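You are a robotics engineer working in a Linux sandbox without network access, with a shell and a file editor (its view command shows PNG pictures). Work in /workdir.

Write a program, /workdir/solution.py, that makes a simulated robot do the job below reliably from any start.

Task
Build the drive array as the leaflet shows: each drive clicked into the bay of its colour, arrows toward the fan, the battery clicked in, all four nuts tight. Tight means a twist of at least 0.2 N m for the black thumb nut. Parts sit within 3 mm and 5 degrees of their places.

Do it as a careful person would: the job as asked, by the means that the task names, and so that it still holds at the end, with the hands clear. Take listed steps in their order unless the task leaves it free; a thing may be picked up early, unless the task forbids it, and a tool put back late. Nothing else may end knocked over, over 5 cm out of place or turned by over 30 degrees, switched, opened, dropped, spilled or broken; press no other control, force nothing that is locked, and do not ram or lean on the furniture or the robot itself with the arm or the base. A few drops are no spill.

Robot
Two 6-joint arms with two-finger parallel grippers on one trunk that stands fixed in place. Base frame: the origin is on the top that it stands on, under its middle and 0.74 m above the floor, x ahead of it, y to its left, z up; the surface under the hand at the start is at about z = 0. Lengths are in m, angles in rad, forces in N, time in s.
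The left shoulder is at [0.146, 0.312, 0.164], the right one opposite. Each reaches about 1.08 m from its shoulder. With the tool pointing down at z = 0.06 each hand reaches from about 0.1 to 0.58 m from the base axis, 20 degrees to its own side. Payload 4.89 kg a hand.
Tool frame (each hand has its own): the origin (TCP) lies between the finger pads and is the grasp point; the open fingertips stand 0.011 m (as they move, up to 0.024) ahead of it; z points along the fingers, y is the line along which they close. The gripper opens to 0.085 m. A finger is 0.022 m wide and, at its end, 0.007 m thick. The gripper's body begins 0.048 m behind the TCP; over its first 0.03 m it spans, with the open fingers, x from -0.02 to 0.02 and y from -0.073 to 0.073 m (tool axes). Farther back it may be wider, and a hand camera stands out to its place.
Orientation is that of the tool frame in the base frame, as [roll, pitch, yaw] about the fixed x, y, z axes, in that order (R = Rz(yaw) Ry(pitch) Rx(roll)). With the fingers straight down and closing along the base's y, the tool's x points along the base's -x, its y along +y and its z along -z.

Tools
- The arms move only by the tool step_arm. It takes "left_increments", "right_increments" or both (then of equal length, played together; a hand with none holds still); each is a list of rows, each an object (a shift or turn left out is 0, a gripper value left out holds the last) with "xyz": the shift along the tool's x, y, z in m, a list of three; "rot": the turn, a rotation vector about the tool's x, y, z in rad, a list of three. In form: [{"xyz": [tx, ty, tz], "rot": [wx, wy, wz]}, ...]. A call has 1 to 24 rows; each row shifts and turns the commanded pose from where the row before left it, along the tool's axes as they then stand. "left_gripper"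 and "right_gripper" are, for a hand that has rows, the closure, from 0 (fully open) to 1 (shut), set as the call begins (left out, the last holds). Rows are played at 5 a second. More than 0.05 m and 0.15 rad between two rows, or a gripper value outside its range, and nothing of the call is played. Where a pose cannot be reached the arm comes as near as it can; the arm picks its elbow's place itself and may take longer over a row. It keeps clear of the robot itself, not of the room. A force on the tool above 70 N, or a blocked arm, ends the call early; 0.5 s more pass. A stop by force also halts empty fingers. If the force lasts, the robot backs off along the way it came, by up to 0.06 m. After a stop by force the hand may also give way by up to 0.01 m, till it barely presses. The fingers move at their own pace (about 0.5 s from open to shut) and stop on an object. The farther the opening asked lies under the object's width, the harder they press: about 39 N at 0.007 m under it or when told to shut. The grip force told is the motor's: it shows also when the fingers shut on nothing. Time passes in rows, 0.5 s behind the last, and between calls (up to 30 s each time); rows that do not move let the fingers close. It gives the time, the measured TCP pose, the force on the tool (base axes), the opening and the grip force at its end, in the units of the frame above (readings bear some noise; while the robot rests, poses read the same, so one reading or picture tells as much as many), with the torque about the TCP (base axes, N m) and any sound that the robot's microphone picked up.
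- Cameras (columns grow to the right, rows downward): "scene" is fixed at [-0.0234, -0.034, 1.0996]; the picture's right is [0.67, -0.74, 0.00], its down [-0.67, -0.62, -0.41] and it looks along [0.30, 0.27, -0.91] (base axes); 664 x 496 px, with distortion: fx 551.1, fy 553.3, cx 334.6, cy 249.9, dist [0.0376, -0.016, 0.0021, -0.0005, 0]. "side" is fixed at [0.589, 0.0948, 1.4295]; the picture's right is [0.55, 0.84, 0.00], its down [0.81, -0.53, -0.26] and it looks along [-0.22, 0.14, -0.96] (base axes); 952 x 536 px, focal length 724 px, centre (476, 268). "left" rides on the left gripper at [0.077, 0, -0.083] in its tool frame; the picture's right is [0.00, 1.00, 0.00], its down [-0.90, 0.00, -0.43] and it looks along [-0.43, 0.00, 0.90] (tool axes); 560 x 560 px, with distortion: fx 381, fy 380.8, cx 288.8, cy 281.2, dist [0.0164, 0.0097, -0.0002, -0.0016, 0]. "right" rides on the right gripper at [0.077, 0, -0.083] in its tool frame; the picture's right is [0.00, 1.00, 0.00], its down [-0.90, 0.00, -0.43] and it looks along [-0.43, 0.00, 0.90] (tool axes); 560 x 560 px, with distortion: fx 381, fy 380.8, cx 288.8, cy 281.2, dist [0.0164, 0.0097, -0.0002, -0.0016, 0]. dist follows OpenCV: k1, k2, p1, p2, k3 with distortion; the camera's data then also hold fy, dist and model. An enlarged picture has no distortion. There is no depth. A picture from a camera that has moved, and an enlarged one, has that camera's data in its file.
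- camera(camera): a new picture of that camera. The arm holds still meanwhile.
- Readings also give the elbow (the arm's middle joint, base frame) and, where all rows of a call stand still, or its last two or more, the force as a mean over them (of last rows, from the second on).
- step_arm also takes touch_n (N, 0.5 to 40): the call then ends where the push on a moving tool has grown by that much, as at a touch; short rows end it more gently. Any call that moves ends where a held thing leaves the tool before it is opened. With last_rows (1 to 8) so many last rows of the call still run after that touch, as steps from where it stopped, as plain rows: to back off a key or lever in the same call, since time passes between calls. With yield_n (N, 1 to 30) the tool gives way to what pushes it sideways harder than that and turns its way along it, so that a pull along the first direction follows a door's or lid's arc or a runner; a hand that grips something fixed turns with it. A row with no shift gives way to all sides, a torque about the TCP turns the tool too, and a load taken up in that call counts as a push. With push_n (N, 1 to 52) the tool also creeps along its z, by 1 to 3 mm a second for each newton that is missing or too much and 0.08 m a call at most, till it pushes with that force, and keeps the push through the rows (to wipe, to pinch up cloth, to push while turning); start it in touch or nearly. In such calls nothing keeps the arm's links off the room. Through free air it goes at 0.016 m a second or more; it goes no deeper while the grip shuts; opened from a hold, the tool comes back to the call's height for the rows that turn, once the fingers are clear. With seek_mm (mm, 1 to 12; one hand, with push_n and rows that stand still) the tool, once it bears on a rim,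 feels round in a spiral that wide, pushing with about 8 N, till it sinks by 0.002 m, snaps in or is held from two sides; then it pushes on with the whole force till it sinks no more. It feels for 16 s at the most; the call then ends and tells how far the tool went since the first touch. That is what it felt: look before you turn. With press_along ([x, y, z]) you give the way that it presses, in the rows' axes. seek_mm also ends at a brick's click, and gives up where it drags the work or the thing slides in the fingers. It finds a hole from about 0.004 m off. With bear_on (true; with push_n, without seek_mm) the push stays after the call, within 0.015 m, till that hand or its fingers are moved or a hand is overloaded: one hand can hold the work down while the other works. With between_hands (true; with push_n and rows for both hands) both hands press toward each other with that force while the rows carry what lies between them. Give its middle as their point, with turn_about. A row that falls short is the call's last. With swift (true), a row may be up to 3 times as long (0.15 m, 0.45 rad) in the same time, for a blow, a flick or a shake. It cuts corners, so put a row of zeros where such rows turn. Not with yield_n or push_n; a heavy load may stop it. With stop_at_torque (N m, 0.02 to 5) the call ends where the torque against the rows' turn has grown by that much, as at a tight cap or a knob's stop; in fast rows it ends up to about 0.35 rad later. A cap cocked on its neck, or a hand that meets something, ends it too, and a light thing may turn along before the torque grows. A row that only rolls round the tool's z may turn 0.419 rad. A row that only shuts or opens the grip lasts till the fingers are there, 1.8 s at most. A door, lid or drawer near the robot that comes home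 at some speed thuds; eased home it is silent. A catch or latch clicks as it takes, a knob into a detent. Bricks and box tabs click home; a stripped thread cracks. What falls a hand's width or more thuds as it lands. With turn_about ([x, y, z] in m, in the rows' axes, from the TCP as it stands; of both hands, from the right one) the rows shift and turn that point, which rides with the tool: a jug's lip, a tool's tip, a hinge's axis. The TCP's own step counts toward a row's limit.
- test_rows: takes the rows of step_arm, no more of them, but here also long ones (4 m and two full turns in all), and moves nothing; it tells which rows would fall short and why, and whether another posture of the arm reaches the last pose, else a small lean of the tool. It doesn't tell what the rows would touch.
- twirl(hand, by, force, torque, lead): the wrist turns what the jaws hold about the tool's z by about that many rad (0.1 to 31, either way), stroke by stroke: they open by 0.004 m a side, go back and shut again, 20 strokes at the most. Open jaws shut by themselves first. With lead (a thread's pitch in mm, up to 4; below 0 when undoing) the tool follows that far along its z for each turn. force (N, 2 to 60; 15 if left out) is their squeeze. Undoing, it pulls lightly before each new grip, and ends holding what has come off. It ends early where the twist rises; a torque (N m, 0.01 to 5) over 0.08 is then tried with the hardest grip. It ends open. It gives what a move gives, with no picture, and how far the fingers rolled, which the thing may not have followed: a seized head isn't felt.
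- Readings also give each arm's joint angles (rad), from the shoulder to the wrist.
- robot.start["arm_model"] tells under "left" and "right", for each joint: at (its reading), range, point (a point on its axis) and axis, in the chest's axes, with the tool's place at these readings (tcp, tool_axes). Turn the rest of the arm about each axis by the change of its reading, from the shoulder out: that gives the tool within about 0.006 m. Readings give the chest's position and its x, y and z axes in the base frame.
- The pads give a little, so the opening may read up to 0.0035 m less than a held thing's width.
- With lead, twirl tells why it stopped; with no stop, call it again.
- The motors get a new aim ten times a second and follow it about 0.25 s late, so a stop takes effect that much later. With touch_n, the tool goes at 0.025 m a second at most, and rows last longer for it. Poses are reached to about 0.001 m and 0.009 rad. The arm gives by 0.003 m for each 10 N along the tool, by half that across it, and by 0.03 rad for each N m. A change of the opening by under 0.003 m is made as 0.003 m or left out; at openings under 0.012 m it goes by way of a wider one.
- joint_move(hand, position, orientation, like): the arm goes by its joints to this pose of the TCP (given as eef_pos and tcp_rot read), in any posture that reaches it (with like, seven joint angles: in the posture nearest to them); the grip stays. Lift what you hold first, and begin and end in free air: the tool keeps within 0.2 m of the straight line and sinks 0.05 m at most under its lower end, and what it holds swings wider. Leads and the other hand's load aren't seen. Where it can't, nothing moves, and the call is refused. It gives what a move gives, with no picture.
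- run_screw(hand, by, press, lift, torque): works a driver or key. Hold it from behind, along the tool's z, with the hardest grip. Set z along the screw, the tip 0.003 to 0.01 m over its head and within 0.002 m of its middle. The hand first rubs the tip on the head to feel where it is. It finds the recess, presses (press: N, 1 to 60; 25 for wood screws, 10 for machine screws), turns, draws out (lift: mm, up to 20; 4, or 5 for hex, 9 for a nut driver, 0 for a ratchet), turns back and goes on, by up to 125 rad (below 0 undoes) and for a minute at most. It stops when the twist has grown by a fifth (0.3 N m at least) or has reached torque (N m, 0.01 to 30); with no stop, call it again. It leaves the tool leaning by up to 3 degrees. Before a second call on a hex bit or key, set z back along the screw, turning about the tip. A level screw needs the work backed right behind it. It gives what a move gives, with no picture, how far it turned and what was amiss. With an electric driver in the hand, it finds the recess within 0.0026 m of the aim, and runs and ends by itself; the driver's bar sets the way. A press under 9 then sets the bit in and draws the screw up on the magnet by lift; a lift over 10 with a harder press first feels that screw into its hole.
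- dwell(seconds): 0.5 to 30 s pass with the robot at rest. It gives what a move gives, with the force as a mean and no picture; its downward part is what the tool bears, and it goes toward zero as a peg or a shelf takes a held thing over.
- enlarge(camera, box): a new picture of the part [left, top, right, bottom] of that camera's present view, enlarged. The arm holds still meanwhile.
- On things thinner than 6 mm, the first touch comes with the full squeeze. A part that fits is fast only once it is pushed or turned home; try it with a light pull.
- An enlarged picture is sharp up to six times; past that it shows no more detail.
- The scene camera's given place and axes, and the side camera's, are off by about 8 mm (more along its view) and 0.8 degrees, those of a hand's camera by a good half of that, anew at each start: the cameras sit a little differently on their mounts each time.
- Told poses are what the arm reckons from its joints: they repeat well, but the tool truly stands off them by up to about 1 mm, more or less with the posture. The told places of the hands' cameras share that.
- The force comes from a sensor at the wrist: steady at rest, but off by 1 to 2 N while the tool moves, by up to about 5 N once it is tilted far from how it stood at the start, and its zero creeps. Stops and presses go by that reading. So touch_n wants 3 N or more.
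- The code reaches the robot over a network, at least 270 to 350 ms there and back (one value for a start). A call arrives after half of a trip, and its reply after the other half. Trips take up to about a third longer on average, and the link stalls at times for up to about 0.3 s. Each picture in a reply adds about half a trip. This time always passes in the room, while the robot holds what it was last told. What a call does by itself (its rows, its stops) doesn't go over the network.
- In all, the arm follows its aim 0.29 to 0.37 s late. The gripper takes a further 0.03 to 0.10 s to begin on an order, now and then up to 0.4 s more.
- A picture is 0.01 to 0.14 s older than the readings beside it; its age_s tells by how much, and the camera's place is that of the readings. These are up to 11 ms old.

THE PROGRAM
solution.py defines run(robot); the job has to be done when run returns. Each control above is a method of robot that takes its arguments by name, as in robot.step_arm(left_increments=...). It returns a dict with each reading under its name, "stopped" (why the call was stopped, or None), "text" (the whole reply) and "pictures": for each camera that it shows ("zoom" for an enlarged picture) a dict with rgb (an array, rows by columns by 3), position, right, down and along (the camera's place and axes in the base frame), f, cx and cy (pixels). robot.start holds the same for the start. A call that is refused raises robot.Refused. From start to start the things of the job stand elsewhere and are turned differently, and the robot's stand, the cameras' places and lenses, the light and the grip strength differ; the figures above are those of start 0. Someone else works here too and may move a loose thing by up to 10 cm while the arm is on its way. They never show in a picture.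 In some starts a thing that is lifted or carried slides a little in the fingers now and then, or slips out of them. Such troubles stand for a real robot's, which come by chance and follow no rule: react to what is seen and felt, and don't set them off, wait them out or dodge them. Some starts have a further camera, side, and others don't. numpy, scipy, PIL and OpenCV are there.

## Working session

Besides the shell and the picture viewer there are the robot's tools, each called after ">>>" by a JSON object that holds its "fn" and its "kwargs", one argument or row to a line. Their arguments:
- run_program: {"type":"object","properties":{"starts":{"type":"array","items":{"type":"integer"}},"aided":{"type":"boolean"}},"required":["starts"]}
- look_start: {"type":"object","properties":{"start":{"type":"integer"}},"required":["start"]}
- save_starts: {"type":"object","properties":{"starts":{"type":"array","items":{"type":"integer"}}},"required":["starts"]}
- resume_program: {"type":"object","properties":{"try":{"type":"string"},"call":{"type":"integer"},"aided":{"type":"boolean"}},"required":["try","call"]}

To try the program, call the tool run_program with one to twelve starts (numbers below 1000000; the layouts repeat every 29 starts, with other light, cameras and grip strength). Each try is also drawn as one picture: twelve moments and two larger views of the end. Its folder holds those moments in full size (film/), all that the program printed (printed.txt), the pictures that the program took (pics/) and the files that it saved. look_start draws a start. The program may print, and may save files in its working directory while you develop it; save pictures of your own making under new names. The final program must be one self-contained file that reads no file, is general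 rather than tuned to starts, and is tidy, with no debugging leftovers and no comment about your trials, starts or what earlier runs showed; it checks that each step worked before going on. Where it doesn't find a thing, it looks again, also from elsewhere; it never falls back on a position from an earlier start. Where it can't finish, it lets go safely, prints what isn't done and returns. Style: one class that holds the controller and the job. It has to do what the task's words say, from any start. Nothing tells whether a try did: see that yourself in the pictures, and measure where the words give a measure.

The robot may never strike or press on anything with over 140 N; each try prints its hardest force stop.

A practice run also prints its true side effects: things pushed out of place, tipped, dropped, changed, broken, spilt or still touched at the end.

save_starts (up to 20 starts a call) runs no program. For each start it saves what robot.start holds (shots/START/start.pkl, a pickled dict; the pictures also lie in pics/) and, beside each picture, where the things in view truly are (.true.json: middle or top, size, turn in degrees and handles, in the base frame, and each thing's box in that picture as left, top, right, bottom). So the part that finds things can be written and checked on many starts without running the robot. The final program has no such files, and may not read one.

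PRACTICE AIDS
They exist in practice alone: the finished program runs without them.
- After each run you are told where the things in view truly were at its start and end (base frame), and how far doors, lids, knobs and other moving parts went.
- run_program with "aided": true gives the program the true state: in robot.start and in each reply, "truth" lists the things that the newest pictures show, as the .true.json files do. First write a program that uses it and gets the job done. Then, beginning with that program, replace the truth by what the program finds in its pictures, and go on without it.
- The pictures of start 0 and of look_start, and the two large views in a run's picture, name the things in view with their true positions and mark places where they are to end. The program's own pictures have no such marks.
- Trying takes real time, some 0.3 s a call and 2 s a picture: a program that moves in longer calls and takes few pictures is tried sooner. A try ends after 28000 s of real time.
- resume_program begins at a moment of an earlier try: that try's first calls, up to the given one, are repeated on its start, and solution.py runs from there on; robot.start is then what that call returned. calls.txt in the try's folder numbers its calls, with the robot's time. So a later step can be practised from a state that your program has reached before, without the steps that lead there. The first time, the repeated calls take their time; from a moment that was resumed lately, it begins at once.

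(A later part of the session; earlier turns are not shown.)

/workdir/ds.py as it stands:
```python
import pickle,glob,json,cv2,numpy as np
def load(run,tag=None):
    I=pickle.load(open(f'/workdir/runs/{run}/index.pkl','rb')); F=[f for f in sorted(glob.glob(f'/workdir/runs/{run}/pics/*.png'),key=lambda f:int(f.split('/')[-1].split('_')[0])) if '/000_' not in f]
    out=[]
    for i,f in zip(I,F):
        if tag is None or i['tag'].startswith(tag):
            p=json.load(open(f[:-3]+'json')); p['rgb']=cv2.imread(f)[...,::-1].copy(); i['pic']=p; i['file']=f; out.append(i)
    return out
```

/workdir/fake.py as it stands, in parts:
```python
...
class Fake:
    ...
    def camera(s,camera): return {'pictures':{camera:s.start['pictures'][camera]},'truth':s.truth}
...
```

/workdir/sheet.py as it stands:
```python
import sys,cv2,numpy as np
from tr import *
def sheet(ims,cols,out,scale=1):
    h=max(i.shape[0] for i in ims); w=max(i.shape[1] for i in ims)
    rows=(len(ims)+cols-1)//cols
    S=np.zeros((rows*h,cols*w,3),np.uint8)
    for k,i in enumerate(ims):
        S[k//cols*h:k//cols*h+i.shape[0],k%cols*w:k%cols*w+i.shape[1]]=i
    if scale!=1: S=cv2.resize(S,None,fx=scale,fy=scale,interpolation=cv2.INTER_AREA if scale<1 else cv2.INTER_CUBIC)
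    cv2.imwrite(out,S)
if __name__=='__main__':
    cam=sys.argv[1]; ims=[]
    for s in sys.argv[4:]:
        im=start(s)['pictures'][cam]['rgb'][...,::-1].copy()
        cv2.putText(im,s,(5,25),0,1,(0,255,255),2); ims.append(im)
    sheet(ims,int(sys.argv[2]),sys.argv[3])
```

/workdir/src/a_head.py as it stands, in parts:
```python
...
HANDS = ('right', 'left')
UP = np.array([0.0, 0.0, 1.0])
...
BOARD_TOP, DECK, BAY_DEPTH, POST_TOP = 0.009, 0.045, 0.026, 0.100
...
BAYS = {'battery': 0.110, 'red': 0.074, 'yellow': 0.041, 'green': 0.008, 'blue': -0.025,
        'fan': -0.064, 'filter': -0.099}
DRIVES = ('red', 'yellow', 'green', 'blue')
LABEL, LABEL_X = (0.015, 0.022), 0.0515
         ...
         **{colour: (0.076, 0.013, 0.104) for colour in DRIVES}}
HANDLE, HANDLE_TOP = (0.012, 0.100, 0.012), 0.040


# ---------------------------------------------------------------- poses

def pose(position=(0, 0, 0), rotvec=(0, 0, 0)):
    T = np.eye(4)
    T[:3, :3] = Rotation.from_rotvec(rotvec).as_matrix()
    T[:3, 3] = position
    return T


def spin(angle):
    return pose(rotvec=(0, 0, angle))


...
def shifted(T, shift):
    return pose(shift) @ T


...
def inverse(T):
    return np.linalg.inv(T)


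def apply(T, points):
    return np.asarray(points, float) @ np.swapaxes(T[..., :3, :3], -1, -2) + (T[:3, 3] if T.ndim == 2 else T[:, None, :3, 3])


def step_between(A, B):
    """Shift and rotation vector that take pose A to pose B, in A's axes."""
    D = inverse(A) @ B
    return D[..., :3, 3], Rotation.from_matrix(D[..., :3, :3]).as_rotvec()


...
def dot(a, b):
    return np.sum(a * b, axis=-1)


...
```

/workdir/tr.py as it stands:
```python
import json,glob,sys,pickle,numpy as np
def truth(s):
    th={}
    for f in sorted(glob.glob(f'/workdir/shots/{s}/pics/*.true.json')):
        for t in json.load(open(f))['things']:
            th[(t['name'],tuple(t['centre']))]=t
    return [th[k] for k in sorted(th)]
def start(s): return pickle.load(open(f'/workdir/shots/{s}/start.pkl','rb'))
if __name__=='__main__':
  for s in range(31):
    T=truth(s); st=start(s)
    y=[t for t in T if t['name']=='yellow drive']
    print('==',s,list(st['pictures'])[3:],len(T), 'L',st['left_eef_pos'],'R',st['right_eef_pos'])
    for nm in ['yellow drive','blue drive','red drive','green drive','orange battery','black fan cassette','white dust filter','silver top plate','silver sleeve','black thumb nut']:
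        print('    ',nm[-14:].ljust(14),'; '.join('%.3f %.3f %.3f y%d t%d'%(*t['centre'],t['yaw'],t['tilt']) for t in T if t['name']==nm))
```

View /workdir/v/a.png

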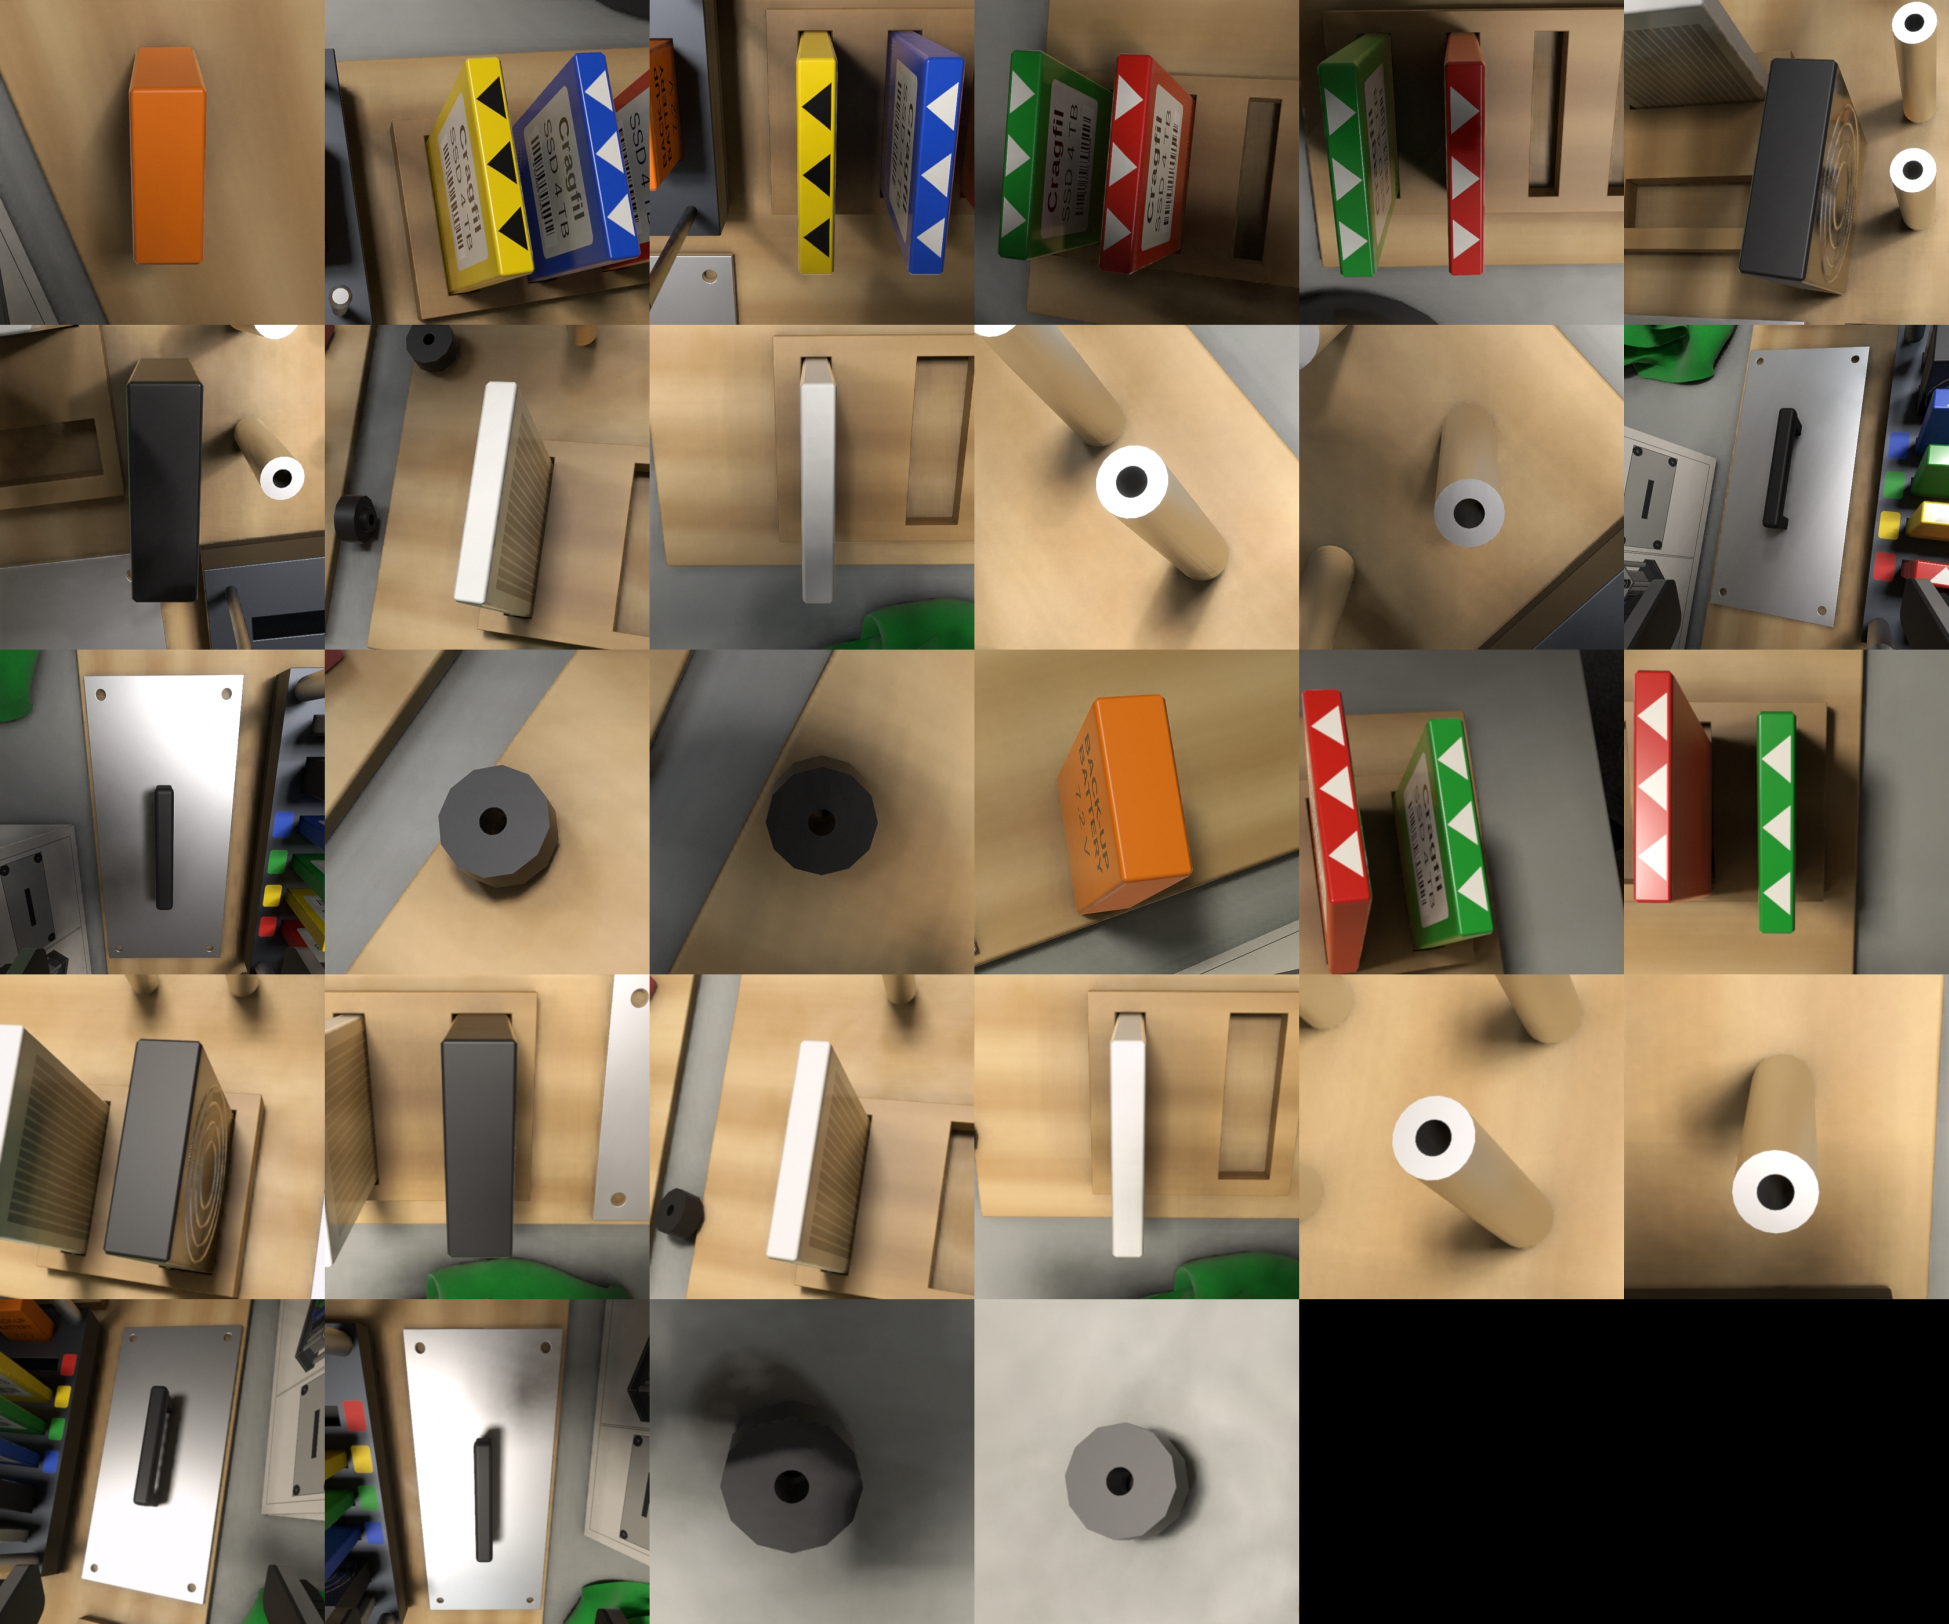

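View /workdir/v/b.png

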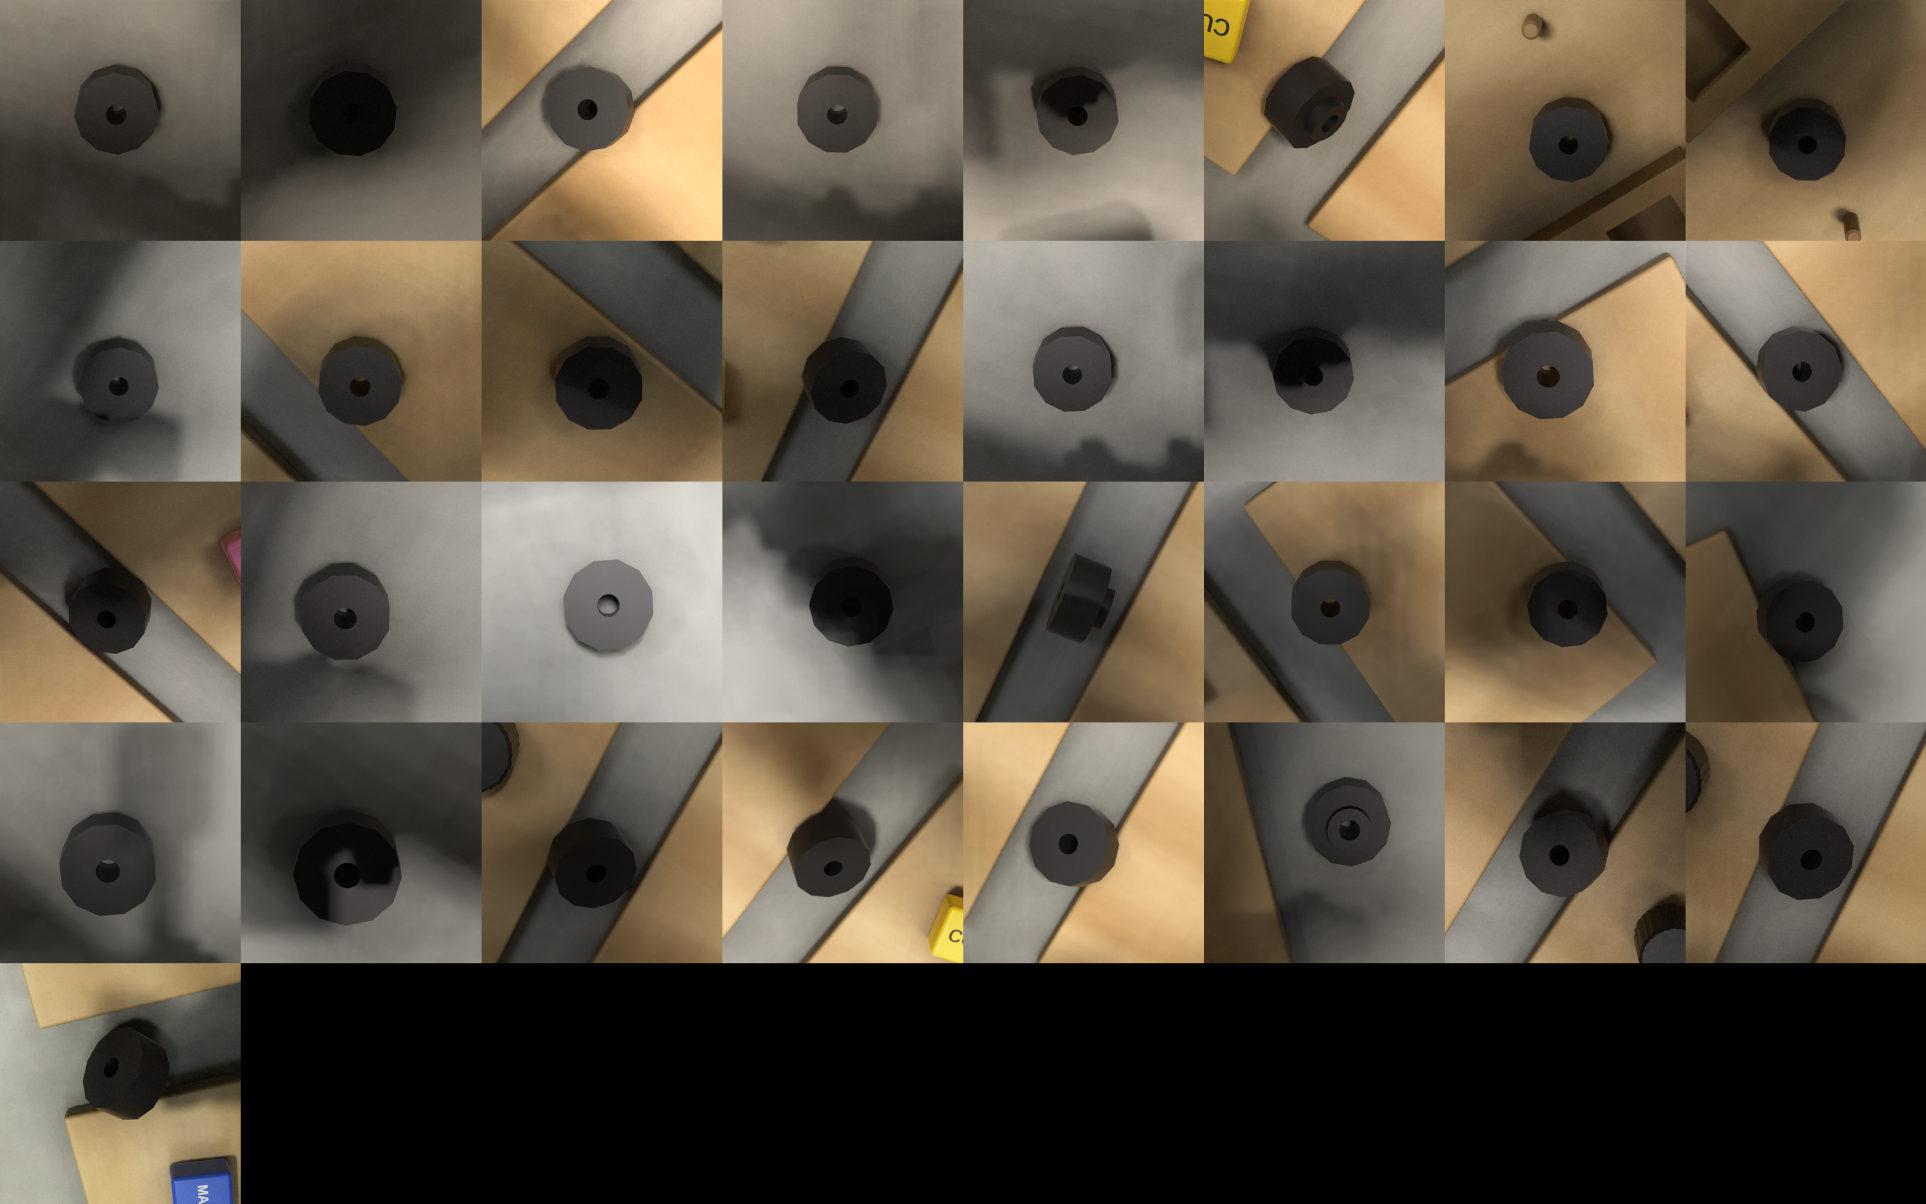

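```bash
cd /workdir
cat > src/b_vision.py <<'E'


# ---------------------------------------------------------------- pictures

def told_pose(picture):
    """The camera's pose as the robot tells it: x to the picture's right, y down, z along the view."""
    axes = np.array([picture['right'], picture['down'], picture['along']]).T
    return pose(picture['position'], Rotation.from_matrix(axes).as_rotvec())


def make_view(picture, correction, blockers):
    """An undistorted picture with its camera and its edges (structure tensor, relative to the brightness)."""
    smooth = cv2.GaussianBlur(picture['rgb'].astype(np.float32), (0, 0), np.clip(picture['f'] / 1000, 0.7, 1.5))
    gx, gy = (cv2.Sobel(smooth, -1, *order, scale=1 / 8) for order in ((1, 0), (0, 1)))
    level = cv2.GaussianBlur(smooth.max(-1), (0, 0), 5) + 25
    edges = np.stack([dot(gx, gx), dot(gx, gy), dot(gy, gy)], -1) / level[..., None] ** 2
    return Record(told=told_pose(picture), camera=told_pose(picture) @ correction, f=picture['f'], rgb=smooth, edges=edges,
                  centre=np.array([picture['cx'], picture['cy']]) - 0.5, blockers=blockers)


def project(view, points):
    seen = apply(inverse(view.camera), points)
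    return view.f * seen[..., :2] / np.maximum(seen[..., 2:], 1e-3) + view.centre


def on_level(view, pixels, height):
    """Where the rays through pixels meet a level plane."""
    rays = np.concatenate([(pixels - view.centre) / view.f, np.ones_like(pixels[..., :1])], -1) @ view.camera[:3, :3].T
    return view.camera[:3, 3] + rays * (height - view.camera[2, 3]) / rays[..., 2:]


def in_frame(view, pixels, border=3):
    return np.all((pixels > border) & (pixels < np.array(view.rgb.shape[1::-1]) - 1 - border), axis=-1)


def look_up(image, pixels):
    grid = np.atleast_3d(pixels[None] if pixels.ndim == 2 else pixels).astype(np.float32)
    return cv2.remap(image, grid, None, cv2.INTER_LINEAR).reshape(*pixels.shape[:-1], -1)


def hue_match(rgb, colour):
    """From 0 to 1, how well pixels fit one of the kit's strong colours."""
    hue, saturation, value = np.moveaxis(cv2.cvtColor(np.float32(rgb).reshape(1, -1, 3), cv2.COLOR_RGB2HSV)[0], -1, 0)
    middle, width, least = HUES[colour]
    match = np.clip(1.5 - np.abs((hue - middle + 180) % 360 - 180) / width, 0, 1) * np.clip((saturation - least) / 0.1 + 0.5, 0, 1)
    return (match * (value > 20)).reshape(np.shape(rgb)[:-1])


def label_places():
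    return [(colour, np.array([side * LABEL_X, BAYS[colour], 0])) for colour in DRIVES for side in (-1, 1)]


def find_labels(view):
    """The chassis' pose and the pixels of its colour labels, as (pose, {label number: pixel}); None if not seen."""
    blobs = []
    for colour in DRIVES:
        mask = (hue_match(view.rgb, colour) > 0.5).astype(np.uint8)
        for contour in cv2.findContours(mask, cv2.RETR_EXTERNAL, cv2.CHAIN_APPROX_NONE)[0]:
            if len(contour) > 12 and in_frame(view, contour).all():
                rim = on_level(view, contour[:, 0].astype(float), DECK)[:, :2].astype(np.float32) * 1000
                sides, moments = np.sort(cv2.minAreaRect(rim)[1]), cv2.moments(rim)
                if np.allclose(sides / 1000, LABEL, rtol=0.22, atol=0) and moments['m00'] > 0.85 * sides.prod():
                    blobs.append((colour, np.array([moments['m10'], moments['m01'], 0]) / moments['m00'] / 1000 + UP * DECK))
    places = label_places()
    pairs = [(k, spot) for k, (colour, _) in enumerate(places) for seen, spot in blobs if seen == colour]
    best = None, {}
    for (i, a), (j, b) in itertools.combinations(pairs, 2):
        seen, drawn = b - a, places[j][1] - places[i][1]
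        if np.linalg.norm(drawn) > 0.06 and abs(np.linalg.norm(seen) / np.linalg.norm(drawn) - 1) < 0.08:
            T = pose((a + b) / 2) @ spin(np.arctan2(*seen[1::-1]) - np.arctan2(*drawn[1::-1])) @ pose(-(places[i][1] + places[j][1]) / 2)
            found = {k: project(view, spot) for k, spot in pairs if np.linalg.norm(apply(T, places[k][1]) - spot) < 0.006}
            if len(found) > len(best[1]):
                best = T, found
    return best if len(best[1]) >= 5 else None


def fit_mount(views):
    """The error in the camera's told place, and the chassis' pose, from several views of the labels."""
    sightings = [(view, *found) for view in views if (found := find_labels(view))]
    if len(sightings) < 3:
        return None
    first, places = sightings[0][1], np.array([place for _, place in label_places()])

    def misfit(x):
        correction, chassis = pose(x[:3], x[3:6]), shifted(first @ spin(x[9]), x[6:9])
        rows = [x[:6] / [0.02, 0.02, 0.02, 0.03, 0.03, 0.03], [x[8] / 0.003]]
        for view, _, found in sightings:
            seen = apply(inverse(view.told @ correction) @ chassis, places[list(found)])
            rows.append(((seen[:, :2] - (np.array(list(found.values())) - view.centre) / view.f * seen[:, 2:]) * 1000).ravel())
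        return np.concatenate(rows)

    fit = least_squares(misfit, np.zeros(10), x_scale=0.001, loss='soft_l1', f_scale=0.5)
    return pose(fit.x[:3], fit.x[3:6]), shifted(first @ spin(fit.x[9]), fit.x[6:9]), np.median(np.abs(fit.fun[7:])) / 1000
E
python - <<'E'
s=open('/workdir/src/a_head.py').read()
s=s.replace("HANDLE, HANDLE_TOP = (0.012, 0.100, 0.012), 0.040\n","""HANDLE, HANDLE_TOP = (0.012, 0.100, 0.012), 0.040
# Hue and its spread in degrees, and the least saturation.
HUES = {'red': (0, 12, 0.45), 'yellow': (52, 10, 0.5), 'green': (128, 28, 0.35), 'blue': (226, 20, 0.35), 'battery': (25, 7, 0.68)}
""")
open('/workdir/src/a_head.py','w').write(s)
E
cat > dv.py <<'E'
import os,time,sys
for f in ('a_head','b_vision','c_motion','d_look'): 
    if f=='d_look': continue
    exec(open(f'/workdir/src/{f}.py').read())
import ds,pickle
from sheet import sheet
from tr import truth,start
np.set_printoptions(precision=1,suppress=True,linewidth=170)
RUNS=[0,2,4,5,9,10,13,14,15,17,21,22]
KIND={'yellow drive':'yellow','blue drive':'blue','red drive':'red','green drive':'green','orange battery':'battery','black fan cassette':'fan','white dust filter':'filter','silver top plate':'plate','silver sleeve':'sleeve','black thumb nut':'nut'}
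def tpose(t):
    k=KIND[t['name']]; c=np.array(t['centre'])
    if k=='plate': c[2]-=0.0185
    return pose(c)@spin(np.radians(t['yaw'])+np.pi/2)
def chassis_true(s):
    g=[t for t in truth(s%29) if t['name']=='white dust filter'][0]['centre']
    return pose((np.round((g[0]-.1475-.0275)/.05)*.05+.0275,g[1]+.255,DECK))
CAL=pickle.load(open('/workdir/v/cal.pkl','rb')) if os.path.exists('/workdir/v/cal.pkl') else {}
def views(s,tag,cal=True,run='008'):
    out=[]
    for i in ds.load(f'{run}_start{s}',tag):
        p=i['pic']
        if 'dist' in p:
            K=np.array([[p['f'],0,p['cx']-.5],[0,p['fy'],p['cy']-.5],[0,0,1]]); K2=K.copy(); K2[1,1]=p['f']
            p['rgb']=cv2.undistort(p['rgb'],K,np.array(p['dist']),None,K2)
        v=make_view(p,CAL[s,i['hand']] if cal else np.eye(4),hand_solids(i['tool'],i['gap']) if 'hand_solids' in globals() else [])
        v.i=i; out.append(v)
    return out
E
cat > t5.py <<'E'
from dv import *
for s in RUNS:
    V=views(s,('cal','first'),False); f=find_labels(V[0])
    for h in HANDS:
        W=[v for v in V[1:] if v.i['hand']==h]
        if not W: continue
        t0=time.time(); r=fit_mount(W); CAL[s,h]=r[0]
        sh,ro=step_between(np.eye(4),r[0]); d=step_between(chassis_true(s),r[1])
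        print(s,h[0],f and len(f[1]),[len((find_labels(v) or (0,[]))[1]) for v in W],sh*1e3,ro*1e3,'ch',d[0]*1e3,np.degrees(d[1][2]).round(2),'res %.2f'%(r[2]*1e3),'%.1fs'%(time.time()-t0))
pickle.dump(CAL,open('v/cal.pkl','wb'))
E
python t5.py
```

```text
0 r None [8, 8, 8, 8, 8, 8] [ 1.4  4.3 -0.2] [3.3 6.  2.6] ch [0.1 0.5 0.2] -0.13 res 0.07 0.6s
0 l None [8, 8, 8, 8, 8, 8] [ 2.9 -0.6 -4.3] [-6.4  2.   6.2] ch [ 1.1  0.2 -0.9] -0.21 res 0.07 0.7s
2 r None [8, 8, 8, 8, 8, 8] [-0.8 -3.  -9.9] [6.8 2.8 1.7] ch [ 1.3 -0.2  0. ] -0.03 res 0.09 0.7s
4 r None [8, 8, 8, 8, 8, 8] [  1.   -0.1 -10.2] [  1.8 -10.6  -0.4] ch [-0.7 -0.5  0.2] -0.59 res 0.11 0.7s
5 r None [8, 8, 8, 8, 8, 8] [ 3.  -1.1 -4.8] [ 6.2  3.3 -2.2] ch [-0.1 -0.1 -0.2] 0.16 res 0.07 0.6s
5 l None [8, 8, 8, 8, 8, 8] [-2.1  0.5 -1.3] [-4.1 -1.1 -5.8] ch [ 0.   0.3 -0.2] -0.11 res 0.08 0.6s
9 r None [8, 8, 8, 8, 8, 8] [-0.9  1.6 -5.2] [ 3.2 -0.9  1.6] ch [0.6 0.7 0.6] 0.19 res 0.08 0.8s
10 r None [8, 8, 8, 8, 8, 8] [ 5.4 -3.7  3.8] [10.8 -0.2 -1.1] ch [ 0.2  0.6 -0.5] 0.17 res 0.07 0.6s
10 l None [8, 7, 8, 8, 8, 8] [-2.3 -1.5  2.7] [-6.3 -2.5 -1.8] ch [ 1.2  0.3 -0.5] -0.47 res 0.09 0.6s
13 r None [8, 8, 8, 8, 8, 8] [ 1.9 -5.5  0.9] [ 2.1  3.5 -6.6] ch [ 0.9 -0.1  0.8] -0.06 res 0.07 0.7s
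14 r None [8, 8, 8, 8, 8, 8] [-1.5  4.7 -1.5] [-4.5  6.4  0.2] ch [ 0.  -0.1  0.7] 0.25 res 0.08 0.6s
14 l None [6, 6, 5, 5, 6, 0] [ 3.8 -3.1 -6.1] [-2.4 -0.2  0.2] ch [ 0.5  0.7 -0.5] 0.0 res 0.07 0.6s
15 r None [8, 8, 8, 8, 8, 8] [-2.   1.8  4.6] [-4.9  3.4 -1.9] ch [1.  0.2 0.6] -0.1 res 0.06 0.6s
17 r None [8, 8, 8, 8, 8, 8] [-3.5  0.6  0.1] [ 1.1 -2.2  2.6] ch [0.6 1.3 0.1] 0.68 res 0.07 0.7s
17 l None [8, 8, 8, 8, 8, 8] [ 1.2  0.1 -3.9] [10.6 -6.4 -6.4] ch [ 0.7  0.2 -0.6] -0.54 res 0.10 0.6s
21 r None [8, 8, 8, 8, 8, 8] [-0.7 -2.1  0.8] [-5.2 -6.5 -0.8] ch [ 1.5 -0.5  0.3] 0.23 res 0.07 0.6s
21 l None [8, 8, 8, 8, 8, 8] [ 0.1  3.  -5.6] [-2.4 -0.4 -2.9] ch [-0.1 -0.7  0.2] -0.15 res 0.08 0.7s
22 r None [8, 8, 8, 8, 8, 8] [-0.9  1.   6.3] [ 2.  -6.1 -1.3] ch [-0.3 -0.9  0.4] 0.51 res 0.08 0.6s
22 l None [8, 8, 8, 8, 8, 8] [-3.3  0.9 -0.7] [-1.4  1.4  1.7] ch [ 0.3  0.1 -0.3] 0.18 res 0.09 0.5s
```

```bash
cd /workdir && ls && ls src && wc -l src/*
```

```text
ba.npy
ba.py
ba2.py
cam0.py
ds.py
dv.py
e1.py
e2.py
e3.py
e4.py
e5.py
fake.py
fk.sh
lg.sh
lib0.py
m1.py
pics
runs
sh2.py
sheet.py
shots
show_truth.py
solution.py
src
start0
t1.py
t2.py
t3.py
t4.py
t5.py
tmp
tr.py
v
a_head.py
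b_vision.py
c_motion.py
d_look.py
dev_aided.py
dev_log.py
  230 src/a_head.py
   93 src/b_vision.py
  235 src/c_motion.py
   53 src/d_look.py
   95 src/dev_aided.py
   27 src/dev_log.py
  733 total
```

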